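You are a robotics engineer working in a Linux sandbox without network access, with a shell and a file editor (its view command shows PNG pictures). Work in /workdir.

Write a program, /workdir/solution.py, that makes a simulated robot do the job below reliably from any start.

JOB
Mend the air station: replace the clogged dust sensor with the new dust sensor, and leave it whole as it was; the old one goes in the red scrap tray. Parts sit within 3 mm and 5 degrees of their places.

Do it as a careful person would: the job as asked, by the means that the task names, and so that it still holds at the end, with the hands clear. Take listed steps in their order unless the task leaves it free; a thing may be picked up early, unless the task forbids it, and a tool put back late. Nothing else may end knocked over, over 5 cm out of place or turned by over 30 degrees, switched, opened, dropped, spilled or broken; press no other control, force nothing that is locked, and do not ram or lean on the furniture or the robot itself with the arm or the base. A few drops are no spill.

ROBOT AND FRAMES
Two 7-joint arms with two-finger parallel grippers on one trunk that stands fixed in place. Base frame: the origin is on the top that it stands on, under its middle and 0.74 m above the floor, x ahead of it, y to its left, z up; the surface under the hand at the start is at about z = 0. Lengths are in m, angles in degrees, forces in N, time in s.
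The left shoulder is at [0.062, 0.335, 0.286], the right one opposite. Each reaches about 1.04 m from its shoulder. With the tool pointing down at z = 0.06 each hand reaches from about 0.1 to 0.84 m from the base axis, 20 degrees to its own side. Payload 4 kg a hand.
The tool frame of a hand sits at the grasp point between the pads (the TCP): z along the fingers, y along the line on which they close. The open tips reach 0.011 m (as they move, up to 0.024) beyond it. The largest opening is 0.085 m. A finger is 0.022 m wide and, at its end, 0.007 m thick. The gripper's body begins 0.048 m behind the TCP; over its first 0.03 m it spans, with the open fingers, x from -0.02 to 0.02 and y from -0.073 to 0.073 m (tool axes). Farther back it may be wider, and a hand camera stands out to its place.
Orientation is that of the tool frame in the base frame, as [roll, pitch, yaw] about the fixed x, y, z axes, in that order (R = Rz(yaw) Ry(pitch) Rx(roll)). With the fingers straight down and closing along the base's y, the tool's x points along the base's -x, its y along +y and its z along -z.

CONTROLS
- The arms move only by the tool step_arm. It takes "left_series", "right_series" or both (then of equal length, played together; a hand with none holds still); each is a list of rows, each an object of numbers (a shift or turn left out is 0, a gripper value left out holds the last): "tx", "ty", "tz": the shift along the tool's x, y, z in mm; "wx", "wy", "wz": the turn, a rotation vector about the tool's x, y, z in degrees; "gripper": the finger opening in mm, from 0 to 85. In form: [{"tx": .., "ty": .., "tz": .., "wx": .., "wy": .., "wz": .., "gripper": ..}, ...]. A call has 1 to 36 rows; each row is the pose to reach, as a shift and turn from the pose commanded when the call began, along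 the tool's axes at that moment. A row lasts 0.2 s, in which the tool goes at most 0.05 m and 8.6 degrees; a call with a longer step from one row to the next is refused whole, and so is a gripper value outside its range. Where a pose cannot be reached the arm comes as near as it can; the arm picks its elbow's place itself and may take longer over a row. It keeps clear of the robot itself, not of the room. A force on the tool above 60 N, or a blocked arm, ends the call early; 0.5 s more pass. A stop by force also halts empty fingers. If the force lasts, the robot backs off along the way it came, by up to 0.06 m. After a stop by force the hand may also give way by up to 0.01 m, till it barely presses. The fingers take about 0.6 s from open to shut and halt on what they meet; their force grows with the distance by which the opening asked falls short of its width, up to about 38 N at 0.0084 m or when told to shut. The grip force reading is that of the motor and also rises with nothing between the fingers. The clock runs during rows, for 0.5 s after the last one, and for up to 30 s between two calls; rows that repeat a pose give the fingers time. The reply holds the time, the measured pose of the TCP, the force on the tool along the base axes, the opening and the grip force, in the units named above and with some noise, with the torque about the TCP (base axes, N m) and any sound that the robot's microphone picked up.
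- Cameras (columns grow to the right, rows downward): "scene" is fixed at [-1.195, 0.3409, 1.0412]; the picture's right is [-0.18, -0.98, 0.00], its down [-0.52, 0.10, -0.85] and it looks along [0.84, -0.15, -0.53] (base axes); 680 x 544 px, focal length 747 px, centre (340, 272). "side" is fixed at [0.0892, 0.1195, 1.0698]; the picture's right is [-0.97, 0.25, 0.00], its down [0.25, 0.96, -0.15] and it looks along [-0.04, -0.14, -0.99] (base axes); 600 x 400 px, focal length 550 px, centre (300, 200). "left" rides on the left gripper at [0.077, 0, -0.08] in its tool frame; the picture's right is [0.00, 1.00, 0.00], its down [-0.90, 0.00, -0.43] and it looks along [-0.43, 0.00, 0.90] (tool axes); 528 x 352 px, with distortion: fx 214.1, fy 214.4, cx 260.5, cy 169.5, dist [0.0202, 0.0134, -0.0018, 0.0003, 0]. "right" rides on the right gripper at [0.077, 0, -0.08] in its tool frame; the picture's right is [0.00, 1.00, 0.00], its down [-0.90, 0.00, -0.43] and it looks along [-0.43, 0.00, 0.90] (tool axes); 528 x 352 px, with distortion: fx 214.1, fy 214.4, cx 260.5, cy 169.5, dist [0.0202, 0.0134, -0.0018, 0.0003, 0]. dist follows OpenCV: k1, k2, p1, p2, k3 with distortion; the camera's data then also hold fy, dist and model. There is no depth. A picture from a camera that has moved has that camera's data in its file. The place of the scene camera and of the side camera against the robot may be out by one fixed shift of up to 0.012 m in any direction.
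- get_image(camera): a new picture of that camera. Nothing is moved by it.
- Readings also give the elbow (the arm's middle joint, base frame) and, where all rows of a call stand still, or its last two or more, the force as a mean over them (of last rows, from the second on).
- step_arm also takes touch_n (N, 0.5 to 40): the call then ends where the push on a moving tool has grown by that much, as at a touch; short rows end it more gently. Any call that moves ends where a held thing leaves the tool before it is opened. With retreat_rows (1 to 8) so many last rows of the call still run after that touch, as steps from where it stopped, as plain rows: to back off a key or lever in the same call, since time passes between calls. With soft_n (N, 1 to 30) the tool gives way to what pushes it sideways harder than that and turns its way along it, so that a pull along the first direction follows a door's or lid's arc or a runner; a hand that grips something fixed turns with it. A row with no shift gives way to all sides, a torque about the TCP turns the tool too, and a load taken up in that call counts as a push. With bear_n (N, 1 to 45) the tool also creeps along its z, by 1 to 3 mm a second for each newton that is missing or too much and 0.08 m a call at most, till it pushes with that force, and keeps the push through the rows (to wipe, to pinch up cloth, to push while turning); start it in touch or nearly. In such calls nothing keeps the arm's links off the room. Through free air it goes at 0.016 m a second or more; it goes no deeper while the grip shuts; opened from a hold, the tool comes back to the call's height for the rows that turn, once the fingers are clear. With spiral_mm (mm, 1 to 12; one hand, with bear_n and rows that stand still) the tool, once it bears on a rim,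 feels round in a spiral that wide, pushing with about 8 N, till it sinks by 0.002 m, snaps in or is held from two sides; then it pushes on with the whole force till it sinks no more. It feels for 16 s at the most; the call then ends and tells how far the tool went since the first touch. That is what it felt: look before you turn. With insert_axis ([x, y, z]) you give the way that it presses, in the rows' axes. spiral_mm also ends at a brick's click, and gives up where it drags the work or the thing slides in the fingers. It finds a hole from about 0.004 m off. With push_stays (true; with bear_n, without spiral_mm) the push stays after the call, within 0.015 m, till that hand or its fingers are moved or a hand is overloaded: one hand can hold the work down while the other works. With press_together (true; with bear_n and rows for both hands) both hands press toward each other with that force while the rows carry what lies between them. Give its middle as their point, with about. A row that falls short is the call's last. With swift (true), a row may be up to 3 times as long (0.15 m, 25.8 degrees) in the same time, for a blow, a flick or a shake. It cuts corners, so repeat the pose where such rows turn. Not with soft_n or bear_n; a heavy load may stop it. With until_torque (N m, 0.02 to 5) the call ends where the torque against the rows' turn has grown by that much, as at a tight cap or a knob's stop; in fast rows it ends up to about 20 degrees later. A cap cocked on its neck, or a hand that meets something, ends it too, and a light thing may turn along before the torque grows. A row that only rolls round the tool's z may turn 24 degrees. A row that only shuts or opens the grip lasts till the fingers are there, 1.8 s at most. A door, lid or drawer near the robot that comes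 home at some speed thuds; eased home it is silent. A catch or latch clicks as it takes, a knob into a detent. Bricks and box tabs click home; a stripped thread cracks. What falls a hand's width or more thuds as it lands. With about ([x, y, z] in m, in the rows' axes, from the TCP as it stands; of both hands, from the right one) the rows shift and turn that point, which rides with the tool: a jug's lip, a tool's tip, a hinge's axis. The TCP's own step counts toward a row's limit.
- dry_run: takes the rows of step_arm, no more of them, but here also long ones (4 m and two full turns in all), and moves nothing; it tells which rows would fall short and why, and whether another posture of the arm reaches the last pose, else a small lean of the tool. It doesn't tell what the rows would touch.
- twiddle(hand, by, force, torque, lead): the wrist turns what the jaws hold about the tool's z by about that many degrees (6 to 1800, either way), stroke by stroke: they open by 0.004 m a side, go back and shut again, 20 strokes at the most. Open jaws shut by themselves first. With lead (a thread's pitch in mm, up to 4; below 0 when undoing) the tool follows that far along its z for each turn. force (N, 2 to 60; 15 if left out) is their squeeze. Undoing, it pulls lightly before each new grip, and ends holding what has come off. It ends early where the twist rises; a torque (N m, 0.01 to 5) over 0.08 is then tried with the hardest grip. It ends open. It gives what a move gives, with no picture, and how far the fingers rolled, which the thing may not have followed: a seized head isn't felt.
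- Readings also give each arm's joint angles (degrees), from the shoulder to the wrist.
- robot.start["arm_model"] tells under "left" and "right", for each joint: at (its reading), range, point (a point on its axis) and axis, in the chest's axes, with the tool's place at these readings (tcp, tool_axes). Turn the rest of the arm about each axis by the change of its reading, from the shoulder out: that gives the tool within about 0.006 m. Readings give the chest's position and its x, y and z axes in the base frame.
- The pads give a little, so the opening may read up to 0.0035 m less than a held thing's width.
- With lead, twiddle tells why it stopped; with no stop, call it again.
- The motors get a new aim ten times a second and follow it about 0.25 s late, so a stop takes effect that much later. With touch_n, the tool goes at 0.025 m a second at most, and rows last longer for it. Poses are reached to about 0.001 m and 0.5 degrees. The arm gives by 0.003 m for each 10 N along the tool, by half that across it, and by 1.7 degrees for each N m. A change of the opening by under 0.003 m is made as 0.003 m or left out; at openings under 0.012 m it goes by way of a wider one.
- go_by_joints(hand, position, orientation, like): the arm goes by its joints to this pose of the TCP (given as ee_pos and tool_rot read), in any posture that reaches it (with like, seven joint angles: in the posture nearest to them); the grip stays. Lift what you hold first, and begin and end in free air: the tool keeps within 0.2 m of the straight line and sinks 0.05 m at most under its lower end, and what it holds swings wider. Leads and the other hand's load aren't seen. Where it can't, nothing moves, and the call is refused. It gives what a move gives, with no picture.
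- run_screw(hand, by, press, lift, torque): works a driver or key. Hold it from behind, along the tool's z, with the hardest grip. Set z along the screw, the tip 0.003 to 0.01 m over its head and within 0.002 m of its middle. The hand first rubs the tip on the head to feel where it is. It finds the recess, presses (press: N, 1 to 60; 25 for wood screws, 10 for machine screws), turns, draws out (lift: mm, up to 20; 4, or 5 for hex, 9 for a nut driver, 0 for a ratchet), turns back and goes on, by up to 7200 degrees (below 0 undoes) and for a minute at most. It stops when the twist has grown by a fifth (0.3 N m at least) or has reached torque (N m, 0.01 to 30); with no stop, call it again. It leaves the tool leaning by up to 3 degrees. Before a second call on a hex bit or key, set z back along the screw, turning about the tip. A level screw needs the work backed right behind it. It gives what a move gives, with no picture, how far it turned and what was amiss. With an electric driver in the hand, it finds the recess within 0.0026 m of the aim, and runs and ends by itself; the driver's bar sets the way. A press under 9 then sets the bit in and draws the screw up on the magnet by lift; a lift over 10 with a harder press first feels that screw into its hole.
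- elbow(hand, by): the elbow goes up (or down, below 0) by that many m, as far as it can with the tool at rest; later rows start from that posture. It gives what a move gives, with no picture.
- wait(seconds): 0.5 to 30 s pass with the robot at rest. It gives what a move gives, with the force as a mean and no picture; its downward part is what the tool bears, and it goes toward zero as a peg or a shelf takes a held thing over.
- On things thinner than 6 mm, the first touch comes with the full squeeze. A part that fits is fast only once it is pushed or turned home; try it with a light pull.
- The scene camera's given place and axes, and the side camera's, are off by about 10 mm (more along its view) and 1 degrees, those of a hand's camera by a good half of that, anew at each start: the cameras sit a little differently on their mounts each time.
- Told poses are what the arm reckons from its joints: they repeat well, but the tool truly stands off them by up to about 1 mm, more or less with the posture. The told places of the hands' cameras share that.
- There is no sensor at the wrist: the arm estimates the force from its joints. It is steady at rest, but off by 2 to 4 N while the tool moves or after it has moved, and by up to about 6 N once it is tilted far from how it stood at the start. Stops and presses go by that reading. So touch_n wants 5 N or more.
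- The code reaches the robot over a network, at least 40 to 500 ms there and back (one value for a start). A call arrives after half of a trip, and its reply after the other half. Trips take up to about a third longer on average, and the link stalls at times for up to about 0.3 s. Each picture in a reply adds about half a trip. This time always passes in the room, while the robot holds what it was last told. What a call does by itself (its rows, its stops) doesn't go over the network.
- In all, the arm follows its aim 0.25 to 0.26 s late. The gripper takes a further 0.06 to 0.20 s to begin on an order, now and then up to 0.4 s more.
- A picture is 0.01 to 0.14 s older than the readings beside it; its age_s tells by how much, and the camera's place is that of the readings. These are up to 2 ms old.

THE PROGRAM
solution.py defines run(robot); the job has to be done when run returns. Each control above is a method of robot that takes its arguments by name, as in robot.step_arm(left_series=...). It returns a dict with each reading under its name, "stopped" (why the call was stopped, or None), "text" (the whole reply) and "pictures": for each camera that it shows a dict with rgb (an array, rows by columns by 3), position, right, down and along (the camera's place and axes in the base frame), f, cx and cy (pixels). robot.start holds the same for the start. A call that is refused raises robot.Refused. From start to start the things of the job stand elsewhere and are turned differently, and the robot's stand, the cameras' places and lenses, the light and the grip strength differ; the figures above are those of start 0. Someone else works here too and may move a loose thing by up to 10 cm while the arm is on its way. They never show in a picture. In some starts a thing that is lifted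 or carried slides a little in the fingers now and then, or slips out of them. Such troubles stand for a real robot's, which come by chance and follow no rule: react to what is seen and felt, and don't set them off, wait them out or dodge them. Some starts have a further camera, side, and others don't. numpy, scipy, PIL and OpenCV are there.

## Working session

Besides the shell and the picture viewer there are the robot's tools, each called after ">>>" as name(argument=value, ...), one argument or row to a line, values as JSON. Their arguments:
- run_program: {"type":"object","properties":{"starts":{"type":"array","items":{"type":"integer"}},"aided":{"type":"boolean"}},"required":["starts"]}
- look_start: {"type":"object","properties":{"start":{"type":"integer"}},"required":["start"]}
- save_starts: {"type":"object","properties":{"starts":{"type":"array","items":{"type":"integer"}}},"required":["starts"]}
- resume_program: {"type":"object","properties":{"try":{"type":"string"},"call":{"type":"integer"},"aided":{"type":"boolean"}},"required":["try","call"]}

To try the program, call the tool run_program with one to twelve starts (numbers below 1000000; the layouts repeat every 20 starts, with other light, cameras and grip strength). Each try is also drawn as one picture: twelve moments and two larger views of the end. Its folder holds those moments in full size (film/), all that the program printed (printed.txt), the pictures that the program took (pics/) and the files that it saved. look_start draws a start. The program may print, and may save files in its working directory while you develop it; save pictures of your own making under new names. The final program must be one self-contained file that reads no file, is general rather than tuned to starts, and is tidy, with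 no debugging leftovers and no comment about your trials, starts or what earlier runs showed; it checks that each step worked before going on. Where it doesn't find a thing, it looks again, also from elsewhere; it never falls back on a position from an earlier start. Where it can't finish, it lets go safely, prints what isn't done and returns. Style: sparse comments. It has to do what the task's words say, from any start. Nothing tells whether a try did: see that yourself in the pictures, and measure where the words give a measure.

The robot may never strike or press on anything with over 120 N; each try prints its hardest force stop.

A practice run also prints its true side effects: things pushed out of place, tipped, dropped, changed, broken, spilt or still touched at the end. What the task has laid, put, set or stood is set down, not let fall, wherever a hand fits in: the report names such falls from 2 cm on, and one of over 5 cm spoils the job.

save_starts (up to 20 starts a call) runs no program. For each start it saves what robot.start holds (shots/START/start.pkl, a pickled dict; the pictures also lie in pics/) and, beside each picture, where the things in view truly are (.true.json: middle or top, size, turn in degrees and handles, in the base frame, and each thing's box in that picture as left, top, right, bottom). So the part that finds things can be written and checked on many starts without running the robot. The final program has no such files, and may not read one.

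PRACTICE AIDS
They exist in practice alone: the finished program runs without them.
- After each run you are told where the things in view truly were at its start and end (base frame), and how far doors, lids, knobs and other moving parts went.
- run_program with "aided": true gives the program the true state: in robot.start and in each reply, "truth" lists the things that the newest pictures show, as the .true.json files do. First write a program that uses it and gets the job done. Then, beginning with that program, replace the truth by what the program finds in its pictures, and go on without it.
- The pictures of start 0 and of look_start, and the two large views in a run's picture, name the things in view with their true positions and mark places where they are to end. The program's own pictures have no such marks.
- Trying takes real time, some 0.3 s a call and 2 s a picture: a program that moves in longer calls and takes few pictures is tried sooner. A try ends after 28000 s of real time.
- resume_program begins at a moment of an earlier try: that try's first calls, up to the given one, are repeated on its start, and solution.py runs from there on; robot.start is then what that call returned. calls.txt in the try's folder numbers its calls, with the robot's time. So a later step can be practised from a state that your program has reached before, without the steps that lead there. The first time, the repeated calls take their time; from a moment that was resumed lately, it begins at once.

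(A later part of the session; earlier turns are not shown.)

```bash
cd /workdir; ls -la . src dev; wc -l src/*.py; cat src/a_geometry.py
```

```text
.:
total 84
drwxr-xr-x  8 agent agent  4096 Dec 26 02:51 .
drwxr-xr-x 22 root  root   4096 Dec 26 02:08 ..
drwxr-xr-x  2 agent agent  4096 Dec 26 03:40 dev
drwxr-xr-x  2 agent agent  4096 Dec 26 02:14 pics
drwxr-xr-x 28 agent agent  4096 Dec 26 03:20 runs
drwxr-xr-x 22 agent agent  4096 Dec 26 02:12 shots
-rw-r--r--  1 agent agent 49761 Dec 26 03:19 solution.py
drwxr-xr-x  2 agent agent  4096 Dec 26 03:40 src
drwxr-xr-x  3 agent agent  4096 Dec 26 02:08 start0

dev:
total 76
drwxr-xr-x 2 agent agent 4096 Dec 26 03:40 .
drwxr-xr-x 8 agent agent 4096 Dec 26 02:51 ..
-rw-r--r-- 1 agent agent 3954 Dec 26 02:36 base.py
-rw-r--r-- 1 agent agent 2840 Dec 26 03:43 c_vision_param.py
-rw-r--r-- 1 agent agent  583 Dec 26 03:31 data.py
-rw-r--r-- 1 agent agent 1812 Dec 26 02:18 ik.py
-rw-r--r-- 1 agent agent  884 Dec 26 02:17 kin.py
-rw-r--r-- 1 agent agent 1169 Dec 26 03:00 mast.py
-rw-r--r-- 1 agent agent 5964 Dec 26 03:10 mock.py
-rw-r--r-- 1 agent agent  646 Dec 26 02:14 mont.py
-rw-r--r-- 1 agent agent  762 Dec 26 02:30 ortho.py
-rw-r--r-- 1 agent agent 2536 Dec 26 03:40 replay.py
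-rw-r--r-- 1 agent agent  709 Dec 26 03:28 sheet.py
-rw-r--r-- 1 agent agent 4378 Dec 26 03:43 t_bundle.py
-rw-r--r-- 1 agent agent 2543 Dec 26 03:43 t_fit.py
-rw-r--r-- 1 agent agent  640 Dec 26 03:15 t_open.py
-rw-r--r-- 1 agent agent 1907 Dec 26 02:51 world.py

src:
total 116
drwxr-xr-x 2 agent agent  4096 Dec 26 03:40 .
drwxr-xr-x 8 agent agent  4096 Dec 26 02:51 ..
-rw-r--r-- 1 agent agent  9423 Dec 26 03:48 a_geometry.py
-rw-r--r-- 1 agent agent 19412 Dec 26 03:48 b_plan.py
-rw-r--r-- 1 agent agent 14868 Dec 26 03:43 c_vision.py
-rw-r--r-- 1 agent agent 13797 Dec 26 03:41 c_z_eyes.py
-rw-r--r-- 1 agent agent  8348 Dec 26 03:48 d_arms.py
-rw-r--r-- 1 agent agent 20831 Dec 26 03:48 e_job.py
-rw-r--r-- 1 agent agent  2948 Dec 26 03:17 x_truth.py
-rw-r--r-- 1 agent agent   951 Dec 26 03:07 y_trace.py
  223 src/a_geometry.py
  350 src/b_plan.py
  247 src/c_vision.py
  255 src/c_z_eyes.py
  183 src/d_arms.py
  434 src/e_job.py
   60 src/x_truth.py
   18 src/y_trace.py
 1770 total
"""Mend the air station: swap the clogged dust sensor for the new one and close it up again."""
import contextlib
import functools
import itertools
import math

import cv2
import numpy as np
from scipy.ndimage import distance_transform_edt, map_coordinates
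from scipy.spatial.transform import Rotation

HANDS = ("left", "right")
OTHER = {"left": "right", "right": "left"}
LABEL = {"base": "station", "hood": "hood", "bar": "clamp bar", "old": "clogged sensor",
         "new": "new sensor", "tray": "scrap tray"}

# Every thing's frame is at the middle of its box, x along its length.
SIZE = {"base": np.array([.132, .080, .012]), "hood": np.array([.101, .057, .040]),
        "bar": np.array([.082, .016, .010]), "old": np.array([.044, .034, .022]),
        "new": np.array([.044, .034, .022]), "tray": np.array([.090, .072, .022])}
SEAT = {"hood": .026, "bar": .036, "old": .020, "new": .020}
TIP_HEIGHT = {"hood": .016, "bar": .0016, "old": .009, "new": .009}
POST_X, POST_TOP, TRAY_FLOOR = .033, .048, .004
OVER_TABLE, OVER_STATION = .043, .061

SHOULDER = {"left": np.array([.06, .33, .2858]), "right": np.array([.06, -.33, .2858])}
JOINT_SIGN = {"left": np.array([-1, 1, 1, 1, 1, 1, 1]), "right": np.array([1, 1, -1, 1, -1, 1, -1])}
UPPER_ARM, FOREARM, WRIST = .4208, .3143, .3095
BARRED = 100.


# ---------------------------------------------------------------- geometry

def frame(x=0., y=0., z=0., yaw=0.):
    c, s = math.cos(math.radians(yaw)), math.sin(math.radians(yaw))
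    return np.array([[c, -s, 0, x], [s, c, 0, y], [0, 0, 1, z], [0, 0, 0, 1.]])


def pointing_down(heading, lean=0.):
    """Fingers down, the camera toward the heading and the wrist leaning that way."""
    c, s = math.cos(math.radians(lean)), math.sin(math.radians(lean))
    return frame(yaw=heading) @ np.array([[c, 0, -s, 0], [0, -1, 0, 0], [-s, 0, -c, 0], [0, 0, 0, 1.]])


def motion(vector):
    """The transform of a shift and a rotation vector."""
    pose = np.eye(4)
    pose[:3, :3] = cv2.Rodrigues(np.array(vector[3:], float))[0]
    pose[:3, 3] = vector[:3]
    return pose


def offset(a, b):
    """Shift and rotation vector that lead from a to b, in a's axes."""
    step = np.linalg.inv(a) @ b
    return np.r_[step[:3, 3], Rotation.from_matrix(step[:3, :3]).as_rotvec()]


def place(pose, points):
    return points @ np.swapaxes(pose[..., :3, :3], -1, -2) + pose[..., None, :3, 3]


def raised(pose, height):
    return frame(z=height) @ pose


def yaw_of(pose):
    return math.degrees(math.atan2(pose[1, 0], pose[0, 0]))


def tilt_of(pose):
    return math.degrees(math.acos(np.clip(pose[2, 2], -1, 1)))


def wrap(angle, period=360.):
    return (angle + period / 2) % period - period / 2


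def apart(a, b):
    return float(np.linalg.norm(a[:2, 3] - b[:2, 3]))


def half_height(name, pose):
    return float(np.abs(pose[2, :3]) @ SIZE[name]) / 2


def tipped(axis, angle):
    return motion(np.r_[0, 0, 0, math.radians(angle) * np.eye(3)[axis]])


def levelled(pose):
    """The turn, within a thing, to axes whose z is the one of its own that points most nearly up."""
    k = np.abs(pose[2, :3]).argmax()
    z, x = np.sign(pose[2, k]) * np.eye(3)[k], np.eye(3)[2 if k == 0 else 0]
    turn = np.eye(4)
    turn[:3, :3] = np.array([x, np.cross(z, x), z]).T
    return turn


def quarter_turns(name, pose):
    """How many quarter turns a thing lies from the way up that the job needs."""
    turns = round(tilt_of(levelled(pose)) / 90)
    return {"old": 0, "bar": turns % 2}.get(name, turns)


def box_distance(points, pose, size):
    out = np.abs((points - pose[:3, 3]) @ pose[:3, :3]) - np.asarray(size) / 2
    return np.linalg.norm(np.maximum(out, 0), axis=-1) + np.minimum(out.max(-1), 0)


def solids_of(name, pose):
    """The boxes that a thing is made of."""
    if name == "base":
        parts = [((0, 0, 0), SIZE[name]), ((0, 0, .0075), (.094, .050, .003)), ((0, 0, .012), (.052, .042, .006))]
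        parts += [((s * POST_X, 0, .024), (.006, .006, .036)) for s in (-1, 1)]
    elif name == "tray":
        parts = [((s * .0425, 0, 0), (.005, .072, .022)) for s in (-1, 1)]
        parts += [((0, s * .0335, 0), (.090, .005, .022)) for s in (-1, 1)]
    else:
        parts = [((0, 0, 0), SIZE[name])]
    return [(pose @ frame(*centre), np.array(size)) for centre, size in parts]


# ---------------------------------------------------------------- the robot's shape

def tip_depth(opening):
    """How far the finger tips reach beyond the TCP."""
    return math.sqrt(.057 ** 2 - (opening / 2 - .0052) ** 2) - .0321


def lowest_tip(tool, opening):
    tips = [(x, y, tip_depth(opening)) for x in (-.011, .011) for y in (-opening / 2 - .007, opening / 2 + .007)]
    return place(tool, np.array(tips))[..., 2].min(-1)


def backed(tool, distance):
    """The tool drawn back by distance, as steeply as its pads' plane allows."""
    across = tool[..., :3, 1]
    way = np.array([0, 0, 1]) - across[..., 2:] * across
    tool = tool.copy()
    tool[..., :3, 3] += distance * way / np.linalg.norm(way, axis=-1, keepdims=True)
    return tool


def hand_spheres(opening):
    """Rows of x, y, z, radius and the clearance wanted, in the tool frame."""
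    tip, half = 1000 * tip_depth(opening), 500 * opening
    rows = []
    for s in (-1, 1):
        rows += [(x, s * (half + y), tip - z, 0, 4) for z in (0, 9, 19, 30) for x in (-11, 11) for y in (0, 7)]
        rows += [(0, s * (half + 3.5), tip - 3.5, 3.5, 4)]
        rows += [(x, s * (half + r), tip - z, r, 4) for x in (-4.5, 4.5) for z, r in ((10, 5), (20, 6.5), (32, 6.5))]
        rows += [(0, s * (half + 9), tip - 42, 11, 4), (0, s * (half + 14), tip - 55, 16, 6)]
        rows += [(0, s * (42 + .35 * half), z, 19, 10) for z in (-62, -85)]
        rows += [(0, s * 20, -69, 22, 8), (0, s * 20, -92, 24, 10), (55, s * 20, -155, 32, 15)]
    rows += [(-40, 0, -103, 24, 12), (83, 0, -100, 22, 15), (52, 0, -108, 20, 12)]
    rows += [(0, 0, z, 42, 15) for z in (-120, -155)] + [(0, 0, z, 48, 25) for z in (-200, -255, -310)]
    return np.array(rows) / 1000


def load_spheres(name, in_hand):
    """Points over the underside and the top rim of a held thing."""
    size = SIZE[name]
    grid = [np.linspace(-s / 2, s / 2, math.ceil(s / .022) + 1) for s in size]
    points = place(in_hand, np.array(list(itertools.product(*grid))))
    return np.c_[points, np.zeros(len(points)), np.full(len(points), .012)]


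def posture(hand, tools):
    """Joint angles, elbow and shoulder-to-wrist span for tool poses, with the elbow straight up."""
    span = tools[:, :3, 3] - WRIST * tools[:, :3, 2] - SHOULDER[hand]
    reach = np.linalg.norm(span, axis=1)
    swing = np.arctan2(span[:, 1], span[:, 0])
    bend = np.arccos(np.clip((reach ** 2 - UPPER_ARM ** 2 - FOREARM ** 2) / (2 * UPPER_ARM * FOREARM), -1, 1))
    lean = np.arccos(span[:, 2] / reach) - np.arctan2(FOREARM * np.sin(bend), UPPER_ARM + FOREARM * np.cos(bend))

    def link(angle):
        return np.stack([np.sin(angle) * np.cos(swing), np.sin(angle) * np.sin(swing), np.cos(angle)], 1)

    across = np.stack([-np.sin(swing), np.cos(swing), 0 * swing], 1)
    axes = np.stack([link(lean + bend + np.pi / 2), across, link(lean + bend)], 1)
    m = axes @ (tools[:, :3, :3] * [-1, -1, 1])
    side = np.where(m[:, 0, 2] < -.05 * np.abs(m[:, 1, 2]), -1, 1)
    joints = np.stack([swing, lean, 0 * swing, bend, np.arctan2(side * m[:, 1, 2], side * m[:, 0, 2]),
                       side * np.arccos(np.clip(m[:, 2, 2], -1, 1)),
                       np.arctan2(side * m[:, 2, 1], -side * m[:, 2, 0])], 1)
    return np.degrees(joints) * JOINT_SIGN[hand], SHOULDER[hand] + UPPER_ARM * link(lean), reach


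def arm_spheres(hand, tools, shape, elbows):
    """Centres, radii and wanted clearances of the hand's shape and the arm's links, for each tool pose."""
    wrists = (tools[:, :3, 3] - WRIST * tools[:, :3, 2])[:, None]
    elbows = elbows[:, None]
    share = np.linspace(.2, 1, 5)[:, None]
    links = [wrists + share * (elbows - wrists), elbows + share[:4] * (SHOULDER[hand] - elbows)]
    centres = np.concatenate([place(tools, shape[:, :3])] + links, 1)
    return centres, np.r_[shape[:, 3], np.full(9, .055)], np.r_[shape[:, 4], np.full(9, .03)]


def trunk_distance(hand, points):
    """Distance to the mast and to the other arm's column."""
    def column(centre, radius, height):
        out = np.linalg.norm(points[..., :2] - centre[:2], axis=-1) - radius
        over = points[..., 2] - height
        return np.hypot(np.maximum(out, 0), np.maximum(over, 0)) + np.minimum(np.maximum(out, over), 0)

    foot, along = np.array([0, 0, .115]), np.array([-.26, 0, .966])
    run = np.maximum((points - foot) @ along, 0)[..., None]
    pole = np.linalg.norm(points - foot - run * along, axis=-1) - .024
    plate = box_distance(points, frame(-.025, 0, .1025), (.19, .058, .027))
    return np.minimum.reduce([pole, plate, column(np.zeros(2), .053, .045), column(np.zeros(2), .045, .09),
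                              column(SHOULDER[OTHER[hand]], .055, .34)])


def crowding(gap, wanted):
    """Cost of clearances (last axis) that fall short of what is wanted."""
    short = np.clip(1 - gap / wanted, 0, None).max(-1)
    return 3 * short ** 2 + BARRED * np.clip((short - .8) * 10, 0, None)


def overshoot(value, easy, limit):
    part = np.clip((value - easy) / (limit - easy), 0, None)
    return 2 * part ** 2 + BARRED * np.clip((part - 1) * 10, 0, None)
```

```bash
cd /workdir; cat src/b_plan.py
```

```text
# ---------------------------------------------------------------- planning

class Room:
    """What is known to stand where, and what a pose of an arm costs among it."""
    CELL, ORIGIN, CELLS = .005, np.array([-.15, -.5]), (180, 200)
    CLUTTER_HEIGHT = .095
    BEARINGS = np.array([(math.cos(a), math.sin(a)) for a in np.radians(np.arange(0, 360, 15))])

    def __init__(self, free_points):
        self.pose = {}
        self.free_points = np.array(free_points)[:, :2]
        self.bare = np.zeros(self.CELLS, bool)
        self.covered = np.zeros(self.CELLS, bool)
        self.to_bulky = np.ones(self.CELLS)
        self.to_unknown = np.zeros(self.CELLS)
        self.visited = [(.25, 0.)]

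    def cell_points(self):
        cells = np.stack(np.indices(self.CELLS), -1) * self.CELL + self.ORIGIN
        return np.dstack([cells, np.zeros(self.CELLS)])

    def note_table(self, bare, covered):
        self.bare |= bare
        self.covered |= covered
        for name, pose in self.pose.items():
            self.covered &= box_distance(self.cell_points(), pose, SIZE[name] + [0, 0, .1]) > .012
        disc = cv2.getStructuringElement(cv2.MORPH_ELLIPSE, (7, 7))
        bulky = cv2.morphologyEx((self.covered & ~self.bare).astype(np.uint8), cv2.MORPH_OPEN, disc)
        self.to_bulky = distance_transform_edt(bulky == 0) * self.CELL
        self.to_unknown = distance_transform_edt(self.bare) * self.CELL

    def lookup(self, grid, points):
        index = np.rint((points[..., :2] - self.ORIGIN) / self.CELL).astype(int)
        return grid[np.clip(index[..., 0], 0, self.CELLS[0] - 1), np.clip(index[..., 1], 0, self.CELLS[1] - 1)]

    def solids(self, without=()):
        return [s for name, pose in self.pose.items() if name not in without for s in solids_of(name, pose)]

    def bounds(self):
        """How far open air reaches in each bearing: round the shoulders, the work and where the arms stood."""
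        groups = ((np.array(list(SHOULDER.values())), .075), (np.array(self.visited + [(-.1, 0)]), .16),
                  (self.free_points, .04))
        return np.max([(points[:, :2] @ self.BEARINGS.T).max(0) + margin for points, margin in groups], 0)

    def cost(self, hand, tools, shape, solids, other_arm=None):
        tools = np.asarray(tools)
        joints, elbows, reach = posture(hand, tools)
        cost = overshoot(-reach, -.29, -.254) + overshoot(reach, .68, .725)
        cost += overshoot(-joints[:, 1], -14, 30)
        for joint, easy, limit in ((1, 100, 120), (4, 60, 130), (5, 100, 113), (6, 95, 155)):
            cost += overshoot(np.abs(joints[:, joint]), easy, limit)
        ok = np.flatnonzero(cost < 5 * BARRED)
        if not len(ok):
            return cost
        centres, radii, wanted = arm_spheres(hand, tools[ok], shape, elbows[ok])
        gap = trunk_distance(hand, centres) - radii
        own = np.linalg.norm(centres[:, :len(shape), :2] - SHOULDER[hand][:2], axis=-1) - .055 - shape[:, 3]
        extra = crowding(gap, np.maximum(wanted, .012)) + crowding(own, .02)
        height = centres[..., 2] - radii
        gap = np.where(radii > .007, height, height * wanted / .0012)
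        low = height < .09
        for pose, size in solids:
            gap[low] = np.minimum(gap[low], box_distance(centres[low], pose, size) - (radii + 0 * gap)[low])
        extra += crowding(gap, wanted)
        clutter = np.maximum(self.lookup(self.to_bulky, centres) - radii, height - self.CLUTTER_HEIGHT)
        extra += np.minimum(2 * np.clip(1 - clutter / .015, 0, None).max(1) ** 2, 20)
        beyond = ((centres[..., :2] @ self.BEARINGS.T - self.bounds()).max(-1) + radii).max(1)
        extra += np.minimum((np.clip(beyond, 0, None) / .018) ** 2, 30 + 100 * beyond.clip(0))
        if other_arm is not None:
            extra += crowding(arms_gap(centres, radii, *other_arm), .03)
        cost[ok] += extra
        return cost


def arms_gap(centres, radii, other_centres, other_radii):
    """Clearance of each of an arm's spheres from the nearest sphere of the other arm."""
    flat = centres.reshape(-1, 3)
    squares = (flat ** 2).sum(1)[:, None] + (other_centres ** 2).sum(1) - 2 * flat @ other_centres.T
    return (np.sqrt(np.maximum(squares, 0)) - other_radii).min(1).reshape(centres.shape[:-1]) - radii


def state_of(tool, hand=None):
    """Place, heading and lean of a tool; for a hand, the heading is the one its wrist is wound to."""
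    axis = np.cross([0, 0, -1], tool[:3, 2])
    lean = axis / max(np.linalg.norm(axis), 1e-9) * math.acos(np.clip(-tool[2, 2], -1, 1))
    heading = yaw_of(motion(np.r_[0, 0, 0, -lean]) @ tool)
    if hand:
        out = tool[:3, 3] - WRIST * tool[:3, 2] - SHOULDER[hand]
        swing = math.degrees(math.atan2(out[1], out[0]))
        heading = swing + wrap(heading - swing)
    return np.r_[tool[:3, 3], math.radians(heading), lean[:2]]


def tools_of(states):
    zero = np.zeros(len(states))
    turn = Rotation.from_rotvec(np.c_[states[:, 4:], zero]) * Rotation.from_rotvec(np.c_[zero, zero, states[:, 3]])
    tools = np.tile(np.eye(4), (len(states), 1, 1))
    tools[:, :3, :3] = turn.as_matrix() * [1, -1, -1]
    tools[:, :3, 3] = states[:, :3]
    return tools


def between(a, b, step):
    """Tool poses after state a up to state b."""
    angle = math.degrees(abs(b[3] - a[3]) + np.linalg.norm(b[4:] - a[4:]))
    count = max(1, math.ceil(max(np.linalg.norm(b[:3] - a[:3]) / step, angle / 7)))
    return list(tools_of(a + np.arange(1, count + 1)[:, None] / count * (b - a)))


def line(start, goal, step):
    a, b = state_of(start), state_of(goal)
    b[3] = a[3] + wrap(b[3] - a[3], 2 * math.pi)
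    return between(a, b, step)


def route(room, hand, start, goal, shape, solids, other_arm, lowest):
    """Rows for the cheapest way found from start to goal, or None."""
    def legs(states):
        return [between(p, q, .02) for p, q in zip(states, states[1:]) if np.abs(q - p).max() > 1e-6]

    def worst(*states):
        return room.cost(hand, sum(legs(states), [start]), shape, solids, other_arm).max()

    def length(*states):
        return sum(np.linalg.norm((q - p) * [5, 5, 8, .2, .3, .3]) for p, q in zip(states, states[1:]))

    def up_to(state, height):
        return np.r_[state[:2], max(state[2], height), state[3:]]

    a, b = state_of(start, hand), state_of(goal, hand)
    ends = room.cost(hand, [start, goal], shape, solids, other_arm).max()
    ways = [[a, up_to(a, lowest + rise), up_to(b, lowest + rise), b] for rise in (0, .015, .03, .05, .08, .12)]
    scored = [(max(worst(*way), ends) + length(*way), way) for way in ways]
    first, last = up_to(a, lowest), up_to(b, lowest)
    if min(score for score, _ in scored) > ends + length(*ways[0]) + 1.5:
        dice = np.random.default_rng(0)
        vias = first + dice.uniform(-.1, 1.1, (900, 6)) * (last - first)
        vias += dice.normal(size=(900, 6)) * [.1, .1, .06, .5, .2, .2] * dice.uniform(.2, 1.3, (900, 1))
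        vias[:, 2] = lowest + np.abs(vias[:, 2] - lowest)
        cost = room.cost(hand, tools_of(vias), shape, solids, other_arm)
        rank = np.maximum(cost, ends) + [length(first, via, last) for via in vias]
        vias = [vias[i] for i in np.argsort(rank)[:160] if cost[i] < ends + 10]
        halves = []
        for via in vias:
            if ends + length(a, first, via, last, b) > min(score for score, _ in scored) - .5:
                continue
            halves.append((worst(a, first, via), worst(via, last, b), via))
            way = [a, first, via, last, b]
            scored.append((max(ends, *halves[-1][:2]) + length(*way), way))
        if min(score for score, _ in scored) > ends + 15:
            pairs = [(max(p[0], q[1]) + length(first, p[2], q[2], last), p[2], q[2]) for p in halves for q in halves
                     if max(p[0], q[1]) < ends + 10]
            for score, p, q in sorted(pairs, key=lambda pair: pair[0])[:200]:
                scored.append((max(score, worst(p, q) + length(first, p, q, last)), [a, first, p, q, last, b]))
    score, way = min(scored, key=lambda entry: entry[0])
    if score > max(BARRED, ends + 10):
        return None
    return [pose for leg in legs(way) for pose in leg + leg[-1:]] or [goal]


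class Grasp:
    """A hand, its pose in the thing's frame, and the width between the pads."""

    def __init__(self, hand, name, tool, width, cost=0.):
        self.hand, self.name, self.tool, self.width, self.cost = hand, name, tool, width, cost
        self.approach = min(width + .016, .085)
        self.release = width + .010


def top_grasp(size, tip_height, heading, lean, along=0.):
    """The tool's pose in the frame of a level box, with the lowest corner of the tips at tip_height."""
    width = size[1 if heading % 180 == 0 else 0]
    tool = pointing_down(heading, lean)
    pad = place(tool, np.array([[0, 0, tip_depth(width) - .007]]))[0]
    return frame(along - pad[0], -pad[1], tip_height - size[2] / 2 - lowest_tip(tool, width)) @ tool, width


def view_poses(tool, target):
    """Poses turned like tool from which the hand's camera looks down on target, with their costs."""
    heading = np.r_[tool[:2, 0] / np.linalg.norm(tool[:2, 0]), 0]
    camera = place(tool, np.array([[.077, 0, -.08]]))[0]
    lean = math.degrees(math.asin(-tool[2, 0]))
    poses, costs = [], []
    for rise, slant in itertools.product((.05, .07, .10, .14), (4, 11, 18, 25)):
        drop = camera[2] + rise - target[2]
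        wanted = target + heading * drop * math.tan(math.radians(lean + slant))
        poses.append(frame(*(wanted - camera)[:2], rise) @ tool)
        costs.append(12 * (rise - .05) + ((slant - 9) / 14) ** 2)
    return np.array(poses), np.array(costs)


def station_cost(room, hand, name, tools, poses, opening, looking=True):
    """What it costs to come down to these tool poses, with a look at the thing's poses from above."""
    shape, solids = hand_spheres(opening), room.solids(without=[name])
    tools = np.array(tools)
    cost = np.max([room.cost(hand, backed(tools, z), shape, solids) for z in (0, .02, .05)], 0)
    for i in np.flatnonzero(cost < BARRED) if looking else ():
        views, effort = view_poses(tools[i], poses[i][:3, 3])
        cost[i] += .5 * (room.cost(hand, views, shape, solids) + effort).min()
    return cost


def grasps(room, name, crosswise):
    """The ways to take a thing from above, however it lies, cheapest first."""
    pose = room.pose[name]
    turn = levelled(pose)
    size = np.abs(turn[:3, :3].T) @ SIZE[name]
    tip_height = max(TIP_HEIGHT[name], size[2] / 2 - .01)
    leans, shifts = range(-24, 25, 8) if name == "bar" else range(-32, 33, 8), [(0, 0)]
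    if tilt_of(pose) > 3:
        leans, shifts = range(-50, 51, 10), [(0, 0), (0, .005)] + [(s * .022, .002) for s in (-1, 1) if size[0] > .07]
    options = []
    for heading, lean, (along, higher) in itertools.product(range(0, 360, 90 if crosswise else 180), leans, shifts):
        tool, width = top_grasp(size, tip_height + higher, heading, lean, along * (heading % 180 == 0))
        tool = pose @ turn @ tool
        sunk = max(.0016 - lowest_tip(tool, width), .0016 - lowest_tip(tool, width + .016), 0)
        slant, roll = 180 - tilt_of(tool), math.degrees(math.asin(tool[2, 1]))
        if width < .06 and slant < 55 and sunk < size[2] / 2:
            cost = (slant / 14) ** 2 + (roll / 14) ** 2 + (along / .02) ** 2 + (higher + sunk) / .005
            options.append((np.linalg.inv(pose) @ backed(tool, sunk), width, cost))
    found = [Grasp(hand, name, *option) for hand in HANDS for option in options]
    for grasp in found:
        grasp.cost += station_cost(room, grasp.hand, name, [pose @ grasp.tool], [pose], grasp.approach)[0]
    return sorted((g for g in found if g.cost < BARRED), key=lambda g: g.cost)


def best_goal(room, grasp, goals):
    """The cheapest of the goal poses for a thing in this grasp, as (cost, goal)."""
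    goals = np.array(goals)
    cost = station_cost(room, grasp.hand, grasp.name, goals @ grasp.tool, goals, grasp.release)
    cost += [np.linalg.norm(offset(room.pose[grasp.name], goal)[3:]) / 5 for goal in goals]
    return cost.min(), goals[cost.argmin()]


def ways_down(grasp, pose):
    """Attitudes in which to let a thing go on the table, with costs: as it lies, or tipped so as to right it."""
    turn = levelled(pose)
    size, now = np.abs(turn[:3, :3].T) @ SIZE[grasp.name], quarter_turns(grasp.name, pose)
    level = frame(yaw=yaw_of(pose @ turn))
    options = [(level @ turn.T, 12. * now)]
    for axis, sense in itertools.product((0, 1), (-1, 1)):
        then = quarter_turns(grasp.name, tipped(axis, 90 * sense) @ turn.T)
        for angle in np.linspace(math.degrees(math.atan2(size[1 - axis], size[2])) + 14, 90, 4) if then < now else ():
            options.append((level @ tipped(axis, sense * angle) @ turn.T, 12. * then + (90 - angle) / 15 - 20))
    ways = []
    for lie, cost in options:
        slant = 180 - tilt_of(lie @ grasp.tool)
        height = max(half_height(grasp.name, lie), .0015 - lowest_tip(lie @ grasp.tool, grasp.approach))
        if slant < 58 and height < half_height(grasp.name, lie) + .01:
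            ways.append((cost + 20 * (now > 0) + max(slant - 30, 0) / 4, raised(lie, height)))
    return sorted(ways, key=lambda way: way[0])


def parking_spots(room, name, lie):
    """Poses on bare table for a thing, roomiest and nearest to the station first, with their costs."""
    grid = np.array(list(itertools.product(np.arange(.10, .52, .02), np.arange(-.30, .31, .02), (0, -40, 40, 90, -90))))
    grid = grid[room.lookup(room.to_unknown, grid) > .015]
    spots = np.array([frame(x, y, 0, yaw) for x, y, yaw in grid]).reshape(-1, 4, 4) @ lie
    points = place(spots, load_spheres(name, np.eye(4))[:, :3])
    cost = crowding(room.lookup(room.to_unknown, points), .03) + crowding(trunk_distance("left", points), .09)
    for other, pose in room.pose.items():
        if other != name:
            cost += crowding(box_distance(points, pose, SIZE[other]), .075 if "hood" in (name, other) else .05)
    cost += 5 * np.linalg.norm(grid[:, :2] - room.pose["base"][:2, 3], axis=1) + np.abs(grid[:, 2]) / 200
    order = [i for i in np.argsort(cost)[:400] if cost[i] < BARRED]
    return spots[order], cost[order]


def best_spot(room, grasp):
    """The cheapest place on the table for a thing in this grasp, as (cost, pose)."""
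    best = (np.inf, None)
    for effort, lie in ways_down(grasp, room.pose[grasp.name])[:3]:
        spots, cost = parking_spots(room, grasp.name, lie) if effort < best[0] else ((), ())
        if len(spots):
            where = room, grasp.hand, grasp.name
            cost = cost + effort + 2 * station_cost(*where, spots @ grasp.tool, spots, grasp.approach, False)
            few = np.argsort(cost)[:12]
            cost = cost[few] + station_cost(*where, spots[few] @ grasp.tool, spots[few], grasp.approach)
            best = min(best, (cost.min(), spots[few[cost.argmin()]]), key=lambda option: option[0])
    return best


def hold_approach(tools):
    """Stages of the holding hand: coming in along its fingers, just over the ledge, and on it."""
    return [raised(tools, .006) @ frame(z=-back) for back in (.075, .03, .015, 0)] + [tools]


def hold_downs():
    """Ways to press on the base plate's ledge, in its frame, as (tool, opening, point pressed on, cost)."""
    options, leans = [], (18, 28, 38, 48)
    for end, x, lean, side in itertools.product((-1, 1), (.042, .052), leans, (-1, 1)):
        tool = pointing_down(90 - 90 * end * side, side * lean)
        edge = place(tool, np.array([[side * .011, 0, tip_depth(.068)]]))[0]
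        options.append((frame(*(np.array([end * x, 0, .006]) - edge)) @ tool, .068, np.array([end * x, 0]), 0.))
    ledge = np.array([(x * sx, y * sy, .006) for x, y in ((.061, .035), (.0595, .0335), (.058, .032), (.0595, .018), (.045, .0345))
                      for sx in (-1, 1) for sy in (-1, 1)])
    inside = (SIZE["base"][:2] / 2 - np.abs(ledge[:, :2])).min(1)
    shape = hand_spheres(0)
    tips = np.array([(x, y, tip_depth(0)) for x in (-.011, .011) for y in (-.007, .007)])
    for bearing, lean, roll in itertools.product(range(0, 360, 15), leans, (0, 90, 180, 270)):
        tool = pointing_down(bearing, lean) @ frame(yaw=roll)
        turned = place(tool, tips)
        for corner in turned[turned[:, 2] < turned[:, 2].min() + 1e-4]:
            tools = np.array([frame(*(point - corner)) @ tool for point in ledge])
            centres = place(np.array(hold_approach(tools)[1:]), shape[:, :3])
            gap = (box_distance(centres, frame(z=SEAT["hood"]), SIZE["hood"]) - shape[:, 3]).min((0, 2))
            options += [(tools[i], 0., ledge[i, :2], .5 + ((.009 - min(gap[i], inside[i])) / .004) ** 2)
                        for i in np.flatnonzero(gap > .004)]
    return options


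def plan_opening(room):
    """Pairs of a grasp on the hood and a hold on the base by the other hand, cheapest first."""
    base, hood = room.pose["base"], room.pose["hood"]
    holds, plans = hold_downs(), []
    for holder in HANDS:
        pulls = []
        for heading, lean, along in itertools.product((0, 180), range(-30, 31, 10), (0, -.012, .012, -.024, .024)):
            tool, width = top_grasp(SIZE["hood"], TIP_HEIGHT["hood"], heading, lean, along)
            grasp = Grasp(OTHER[holder], "hood", tool, width, (lean / 22) ** 2 + (along / .022) ** 2)
            grasp.cost += station_cost(room, grasp.hand, "hood", [hood @ tool], [hood], grasp.approach, False)[0]
            if grasp.cost < BARRED:
                pulls.append((grasp, (np.linalg.inv(base) @ hood @ frame(along))[:2, 3]))
        for opening in {h[1] for h in holds}:
            chosen = [h for h in holds if h[1] == opening]
            tools, points = base @ np.array([h[0] for h in chosen]), np.array([h[2] for h in chosen])
            shape = hand_spheres(opening)
            stages = hold_approach(tools)
            cost = np.max([room.cost(holder, stage, shape, room.solids(["base"])) for stage in stages[::2]], 0)
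            cost += (np.degrees(np.arccos(-tools[:, 2, 2])) / 40) ** 2 + [h[3] for h in chosen]
            keep = [i for i in np.argsort(cost)[:400] if cost[i] < BARRED]
            if not keep:
                continue
            tools = np.concatenate([stage[keep] for stage in stages[::2]])
            centres, radii, _ = arm_spheres(holder, tools, shape, posture(holder, tools)[1])
            for grasp, middle in pulls:
                pulling = np.array([hood @ grasp.tool, raised(hood @ grasp.tool, .02)])
                theirs, their_radii, _ = arm_spheres(grasp.hand, pulling, hand_spheres(grasp.width + .006),
                                                     posture(grasp.hand, pulling)[1])
                big, their_big = radii > .006, their_radii > .006
                gap = arms_gap(centres[:, big], radii[big], theirs[:, their_big].reshape(-1, 3),
                               np.tile(their_radii[their_big], 2))
                gap = gap.reshape(3, len(keep), -1).min(0)
                lever = np.linalg.norm(points[keep] - middle, axis=1)
                total = grasp.cost + cost[keep] + 2 * crowding(gap, np.where(radii[big] > .04, .03, .016))
                total += (lever / .05) ** 2
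                plans += [(total[i], grasp, chosen[keep[i]]) for i in np.argsort(total)[:2] if total[i] < BARRED]
    return sorted(plans, key=lambda plan: plan[0])
```

```bash
cd /workdir; cat src/c_vision.py
```

```text
# ---------------------------------------------------------------- pictures

LIGHT, WARM, BLUE, GREEN, RED = range(5)
CHANNELS = np.array([(.33, .34, .33), (1, 0, -1), (-1, 0, 1), (-.5, 1, -.5), (1, -1, 0)], np.float32)
FAINTEST = np.array([.012, .004, .012, .005, .012])
GAMMA = 1.4
# Ranges of brightness and of the warm, green and red channels relative to it.
TINT = {"base": ((.1, 1.2), (-.35, .08), (.09, .6), (-.8, -.08)), "hood": ((.4, 9), (.045, .24), (-.02, .06), (0, .13)),
        "bar": ((.2, 9), (.6, 3), (-.22, .06), (.3, 1.1)), "old": ((.15, 1.6), (.18, .75), (-.2, .07), (.06, .55)),
        "new": ((.2, 9), (-1.4, -.4), (-.12, .12), (-.8, -.18)), "tray": ((.12, 9), (.5, 3), (-2, -.24), (.5, 3))}


def spread(*sigmas):
    """A covariance from three deviations in mm and three in degrees."""
    return np.diag(np.r_[np.array(sigmas[:3]) / 1000, np.radians(sigmas[3:])] ** 2)


def carried(pose):
    """The matrix that takes a small motion from a frame at pose into the outer frame."""
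    turn = pose[:3, :3]
    return np.block([[turn, np.cross(pose[:3, 3], turn.T).T], [np.zeros((3, 3)), turn]])


class Picture:
    """A picture, balanced so that the table is grey and of brightness one."""

    def __init__(self, shot):
        self.told = frame(*shot["position"])
        self.told[:3, :3] = np.array([shot["right"], shot["down"], shot["along"]]).T
        self.focal = np.array([shot["f"], shot.get("fy", shot["f"])])
        self.centre = np.array([shot["cx"], shot["cy"]])
        self.lens = np.array(shot.get("dist", np.zeros(5)), float)
        rgb = np.asarray(shot["rgb"], np.float32)
        self.extent = np.array(rgb.shape[1::-1])
        few = cv2.blur(rgb, (5, 5))[:260:3, ::3].reshape(-1, 3)
        plain = few[(few.mean(1) > 45) & (np.ptp(few, axis=1) < .3 * few.mean(1))]
        plain = plain if len(plain) > 100 else few + 1
        grey = np.median(plain / plain.mean(1, keepdims=True), 0) * np.median(plain.mean(1))
        rgb = (rgb / grey).astype(np.float32)
        soft = [cv2.GaussianBlur(rgb @ weights, (0, 0), .7 if i == LIGHT else .9) for i, weights in enumerate(CHANNELS)]
        self.layers = [cv2.GaussianBlur(rgb ** GAMMA @ weights, (0, 0), .7 if i == LIGHT else .9)
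                       for i, weights in enumerate(CHANNELS)]
        self.slopes = np.array([cv2.Sobel(layer, -1, 1, 0) + 1j * cv2.Sobel(layer, -1, 0, 1) for layer in soft]) / 8
        self.noise = np.median(np.abs(self.slopes[:, :260:2, ::2]), (1, 2)) / 1.18
        self.faintest = np.maximum(2.2 * self.noise, FAINTEST)
        self.light = cv2.GaussianBlur(soft[LIGHT], (0, 0), 1)
        self.tints = [self.light] + [cv2.GaussianBlur(soft[i], (0, 0), 1) / (self.light + .05) for i in (WARM, GREEN, RED)]

    def tinted(self, ranges):
        return np.all([(low < tint) & (tint < high) for tint, (low, high) in zip(self.tints, ranges)], 0).astype(np.uint8)

    def ray(self, pixel):
        matrix = np.array([[self.focal[0], 0, self.centre[0]], [0, self.focal[1], self.centre[1]], [0, 0, 1]])
        return np.r_[cv2.undistortPoints(np.array([[pixel]], float), matrix, self.lens).ravel(), 1]

    def project(self, points):
        """Pixels of points given in the camera's frame."""
        depth = np.maximum(points[..., 2], .005)
        x, y = np.clip(points[..., 0] / depth, -3, 3), np.clip(points[..., 1] / depth, -3, 3)
        k1, k2, p1, p2, k3 = self.lens
        r = x * x + y * y
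        bulge = 1 + r * (k1 + r * (k2 + r * k3))
        bent = [x * bulge + 2 * p1 * x * y + p2 * (r + 2 * x * x), y * bulge + p1 * (r + 2 * y * y) + 2 * p2 * x * y]
        return np.stack(bent, -1) * self.focal + self.centre

    def shows(self, points, blocks):
        """Which points (camera frame) lie in the picture and not behind one of the blocks."""
        pixels = self.project(points)
        seen = (points[:, 2] > .02) & (pixels > 4).all(1) & (pixels < self.extent - [5, 20]).all(1)
        poses, halves = np.array([pose for pose, _ in blocks]), np.array([size for _, size in blocks])[:, None] / 2
        eye = -poses[:, None, :3, 3] @ poses[:, :3, :3]
        rays = (points[seen] * (1 - .002 / points[seen, 2:])) @ poses[:, :3, :3] + 1e-12
        near, far = (-halves - eye) / rays, (halves - eye) / rays
        enter, leave = np.minimum(near, far).max(2), np.maximum(near, far).min(2)
        seen[seen] = ~((enter < leave) & (enter > 0) & (enter < 1)).any(0)
        return seen

    def read(self, layer, pixels):
        return map_coordinates(layer, np.moveaxis(pixels[..., ::-1], -1, 0), float, order=1, mode="nearest")


# ---------------------------------------------------------------- what the things look like
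# An edge is a row of: point (3), direction along it (3), direction in which its channel falls (3), channel, weight.

def straight_mark(start, end, count, falling, channel, weight):
    start, end = np.array(start, float), np.array(end, float)
    points = start + (np.arange(count)[:, None] + .5) / count * (end - start)
    return np.c_[points / 1000, np.tile([*(end - start), *falling, channel, weight], (count, 1))]


def round_mark(centre, radius, count, sense, channel, weight):
    angles = np.arange(count) * 2 * np.pi / count
    out = np.stack([np.cos(angles), np.sin(angles), 0 * angles], 1)
    return np.c_[(centre + radius * out) / 1000, np.cross([0, 0, 1], out), sense * out, np.tile([channel, weight], (count, 1))]


SLOTS = 4.79 * np.arange(-5, 6)
MARKS = {
    "base": [round_mark((s * 39, s * 16, 15.7), 2.75, 8, 1, LIGHT, .8) for s in (-1, 1)]
    + [round_mark((s * 33, 0, 42.3), 1.5, 6, 1, LIGHT, .8) for s in (-1, 1)]
    + [straight_mark((-10.5, 10 * s + 2.1 * t, 9), (10.5, 10 * s + 2.1 * t, 9), 7, (0, t, 0), WARM, .7)
       for s in (-1, 1) for t in (-1, 1)],
    "hood": [straight_mark((x + 1.06 * s, -15, 20.45), (x + 1.06 * s, 15, 20.45), 3, (-s, 0, 0), LIGHT, 1) for x in SLOTS for s in (-1, 1)]
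    + [straight_mark((x - 1, 17.95 * s, 20.45), (x + 1, 17.95 * s, 20.45), 1, (0, -s, 0), LIGHT, 1) for x in SLOTS for s in (-1, 1)],
    "bar": [round_mark((s * 33, 0, 5), 3.33, 8, -1, WARM, .8) for s in (-1, 1)],
    "new": [round_mark((0, 0, 11), 13, 20, -1, BLUE, 1), round_mark((0, 0, 11), 4.4, 8, 1, LIGHT, .8)],
    "old": [], "tray": []}
# Rounded boxes as they appear: height of the middle, size, radii of level and upright edges (mm), channel, weight.
BODIES = {"base": [(7.5, (95.8, 52, 3), 2.3, 2, GREEN, .8), (0, (132.1, 80.4, 12), 1.8, 2, LIGHT, -.6)],
          "hood": [(0, (100.7, 56.8, 40.9), 2.3, 4.2, WARM, .7)], "bar": [(0, (82.15, 16.15, 10), 0, 2, WARM, 1)],
          "new": [(0, (44.2, 34.05, 22), 1.2, .8, BLUE, 1)], "old": [(0, (44.2, 34.05, 22), 1.2, .8, WARM, .6)],
          "tray": [(0, (90, 72, 22), 1, 5, RED, .6)]}


def outline(eye, top, height, size, level_radius, upright_radius, channel, weight):
    """The edges along a rounded box's silhouette; a negative weight means a box darker than its ground.

    Given the axis that points up, the sides count as shaded: the top's rim shows, and a narrow side doesn't.
    """
    half, eye = np.array(size) / 2, 1000 * eye - [0, 0, height]
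    rows = []
    for k, s, t in itertools.product(range(3), (-1, 1), (-1, 1)):
        i, j = (k + 1) % 3, (k + 2) % 3
        facing = [axis for axis, side in ((i, s), (j, t)) if side * eye[axis] > half[axis]]
        radius = upright_radius if k == 2 else level_radius
        along, corner = np.eye(3)[k], s * np.eye(3)[i] + t * np.eye(3)[j]
        middle, reach = corner * (half - radius), half[k] - (level_radius if k == 2 else upright_radius) - 1
        if len(facing) == 2 and top in facing:
            middle, out = middle + .7 * radius * corner, corner * (1 - 2 * np.eye(3)[top])
        elif len(facing) == 1:
            out = np.cross(along, middle - eye)
            out *= np.sign(out @ corner) / np.linalg.norm(out)
            middle, side = middle + radius * out, facing[0]
            if top not in (None, side) and size[top] * (abs(eye[side]) - half[side]) < .024 * eye @ eye:
                continue
        else:
            continue
        if reach > 2:
            middle[2] += height
            rows.append(straight_mark(middle - reach * along, middle + reach * along, round(min(reach / 1.5, 18)),
                                      np.sign(weight) * out, channel, abs(weight) * (1 if len(facing) == 1 else .7)))
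    return rows


class Edges:
    """The edges that a thing at this pose in the camera's frame should show."""

    def __init__(self, picture, name, pose, blocks):
        eye = np.linalg.inv(pose)[:3, 3]
        rows = [mark for mark in MARKS[name] if eye[2] - mark[0, 2] > .3 * np.linalg.norm(eye)]
        top = None if name in ("base", "hood") else int(np.abs(picture.told[2, :3] @ pose[:3, :3]).argmax())
        rows = np.vstack(rows + [part for body in BODIES[name] for part in outline(eye, top, *body)] + [np.zeros((0, 11))])
        points = place(pose, rows[:, :3])
        keep = picture.shows(points, blocks)
        self.share = keep.mean() if len(keep) else 0.
        self.rows, points = rows[keep], points[keep]
        self.channel, self.weight = self.rows[:, 9].astype(int), self.rows[:, 10]
        self.pixels = picture.project(points)
        moved = picture.project(points[:, None] + 1e-5 * pose[:3, :3].T) - self.pixels[:, None]
        by_shift = np.swapaxes(moved, 1, 2) * 1e5
        self.jacobian = np.concatenate([by_shift, np.cross(self.rows[:, None, :3], by_shift)], 2)
        along = np.einsum("nij,nj->ni", by_shift, self.rows[:, 3:6])
        self.along = along / np.linalg.norm(along, axis=1, keepdims=True)
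        self.normal = self.along[:, ::-1] * [1, -1]
        self.normal *= np.sign(np.einsum("ni,nij,nj->n", self.normal, by_shift, self.rows[:, 6:9]))[:, None]

    def agreement(self, picture, steps):
        """How well the picture bears the edges out after each of these small motions."""
        width, height = picture.extent
        moved = (steps.astype(np.float32) @ self.jacobian.reshape(-1, 6).T.astype(np.float32)).reshape(len(steps), -1, 2)
        pixels = np.rint(moved + self.pixels.astype(np.float32)).astype(np.int32)
        index = (self.channel * height + pixels[..., 1].clip(0, height - 1)) * width + pixels[..., 0].clip(0, width - 1)
        facing = -(self.normal @ [1, -1j]) / (2.5 * picture.faintest[self.channel])
        fall = (picture.slopes.ravel()[index] * facing.astype(np.complex64)).real
        return (fall / (1 + np.abs(fall))).clip(-.2) @ self.weight / self.weight.sum()

    def misses(self, picture, reach):
        """How far along its normal each edge is found, in pixels, and how surely (0 if not at all)."""
        steps = np.arange(-6, 6.1, .5)
        pixels = (self.pixels[:, None, None] + steps[:, None, None] * self.normal[:, None, None]
                  + np.array([-.7, .7])[:, None] * self.along[:, None, None])
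        profile = np.zeros(pixels.shape[:2])
        for channel in set(self.channel):
            profile[self.channel == channel] = picture.read(picture.layers[channel], pixels[self.channel == channel]).mean(2)
        fall = (profile[:, :-4] + profile[:, 1:-3] - profile[:, 3:-1] - profile[:, 4:]) / 3
        fall /= GAMMA * np.maximum(picture.read(picture.light, self.pixels), .1)[:, None] ** (GAMMA - 1)
        left, middle, right = fall[:, :-2], fall[:, 1:-1], fall[:, 2:]
        peaks = (middle >= left) & (middle > right) & (middle > picture.faintest[self.channel, None])
        where = steps[3:-3] + .25 * (left - right) / np.minimum(left + right - 2 * middle, -1e-9) * peaks
        pick = np.arange(len(fall)), (peaks * middle * np.exp(-.5 * (where / reach) ** 2)).argmax(1)
        blur = 1.5 * picture.noise[self.channel] / np.maximum(middle[pick], 1e-6)
        return where[pick], peaks[pick] / np.hypot(.3 / self.weight, blur)


def search(picture, name, pose, doubt, blocks, count=5000):
    """The best of many poses drawn round pose, with its agreement."""
    edges = Edges(picture, name, pose, blocks)
    if len(edges.rows) < 12:
        return -1., pose
    dice, root = np.random.default_rng(0), np.linalg.cholesky(doubt)
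    draws = dice.normal(size=(count, 6)) * dice.uniform(.2, 1.2, (count, 1))
    for scatter in (.25, .1, .04, 0):
        scores = edges.agreement(picture, draws @ root.T) - .004 * (draws ** 2).sum(1)
        order = np.argsort(-scores)[:max(count // 150, 6)]
        best, draws = draws[order[0]], np.repeat(draws[order], 20, 0)
        draws += scatter * dice.normal(size=draws.shape) * (np.arange(len(draws)) % 20 > 0)[:, None]
    return scores[order[0]], pose @ motion(root @ best)


class Fit:
    """A thing's pose in the camera's frame, drawn onto the picture's edges, and how well it suits them."""

    def __init__(self, picture, name, start, doubt, blocks):
        self.pose, self.support, self.share, self.colour = start, 0., 0., 0.
        stiffness = np.linalg.inv(doubt)
        for reach in (2.2, 1.6, 1.2, 1.2):
            edges = Edges(picture, name, self.pose, blocks)
            if len(edges.rows) < 12:
                return
            miss, sureness = edges.misses(picture, reach)
            rows = np.einsum("ni,nij->nj", edges.normal, edges.jacobian)
            step, back = np.zeros(6), offset(self.pose, start)
            for scale in (reach, .6 * reach, .5 * reach):
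                weights = sureness ** 2 / (1 + ((miss - rows @ step) / scale) ** 2) ** 2 / 3
                information, pull = rows.T * weights @ rows, rows.T * weights @ miss
                step = np.linalg.solve(information + stiffness, pull + stiffness @ back)
            self.pose = self.pose @ motion(step)
        self.doubt = np.linalg.inv(information + np.linalg.inv(spread(50, 50, 50, 40, 40, 40)))
        self.rest = self.doubt @ (pull - information @ step)
        self.support = np.average((np.abs(miss - rows @ step) < 1.1) & (sureness > 0), weights=edges.weight)
        self.share, self.colour = edges.share, colour_share(picture, name, self.pose, blocks)

    def sound(self, support, share, colour):
        return self.support > support and self.share > share and self.colour > colour


def colour_share(picture, name, pose, blocks):
    """How much of a thing's visible faces has its colour; one if next to nothing of them shows."""
    height, size = BODIES[name][0][:2]
    eye, steps = np.linalg.inv(pose)[:3, 3], (-.86, -.7, -.35, 0, .35, .7, .86)
    faces = [np.roll([np.sign(eye[k]), u, v], k) for k in range(3) for u in steps for v in steps
             if abs(eye[k]) - size[k] / 2000 > .3 * np.linalg.norm(eye) and max(abs(u), abs(v)) > .8]
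    points = place(pose, (np.reshape(faces, (-1, 3)) * size / 2 + [0, 0, height]) / 1000)
    points = points[picture.shows(points, blocks)]
    return picture.read(picture.tinted(TINT[name]), picture.project(points)).mean() if len(points) > 4 else 1.
```

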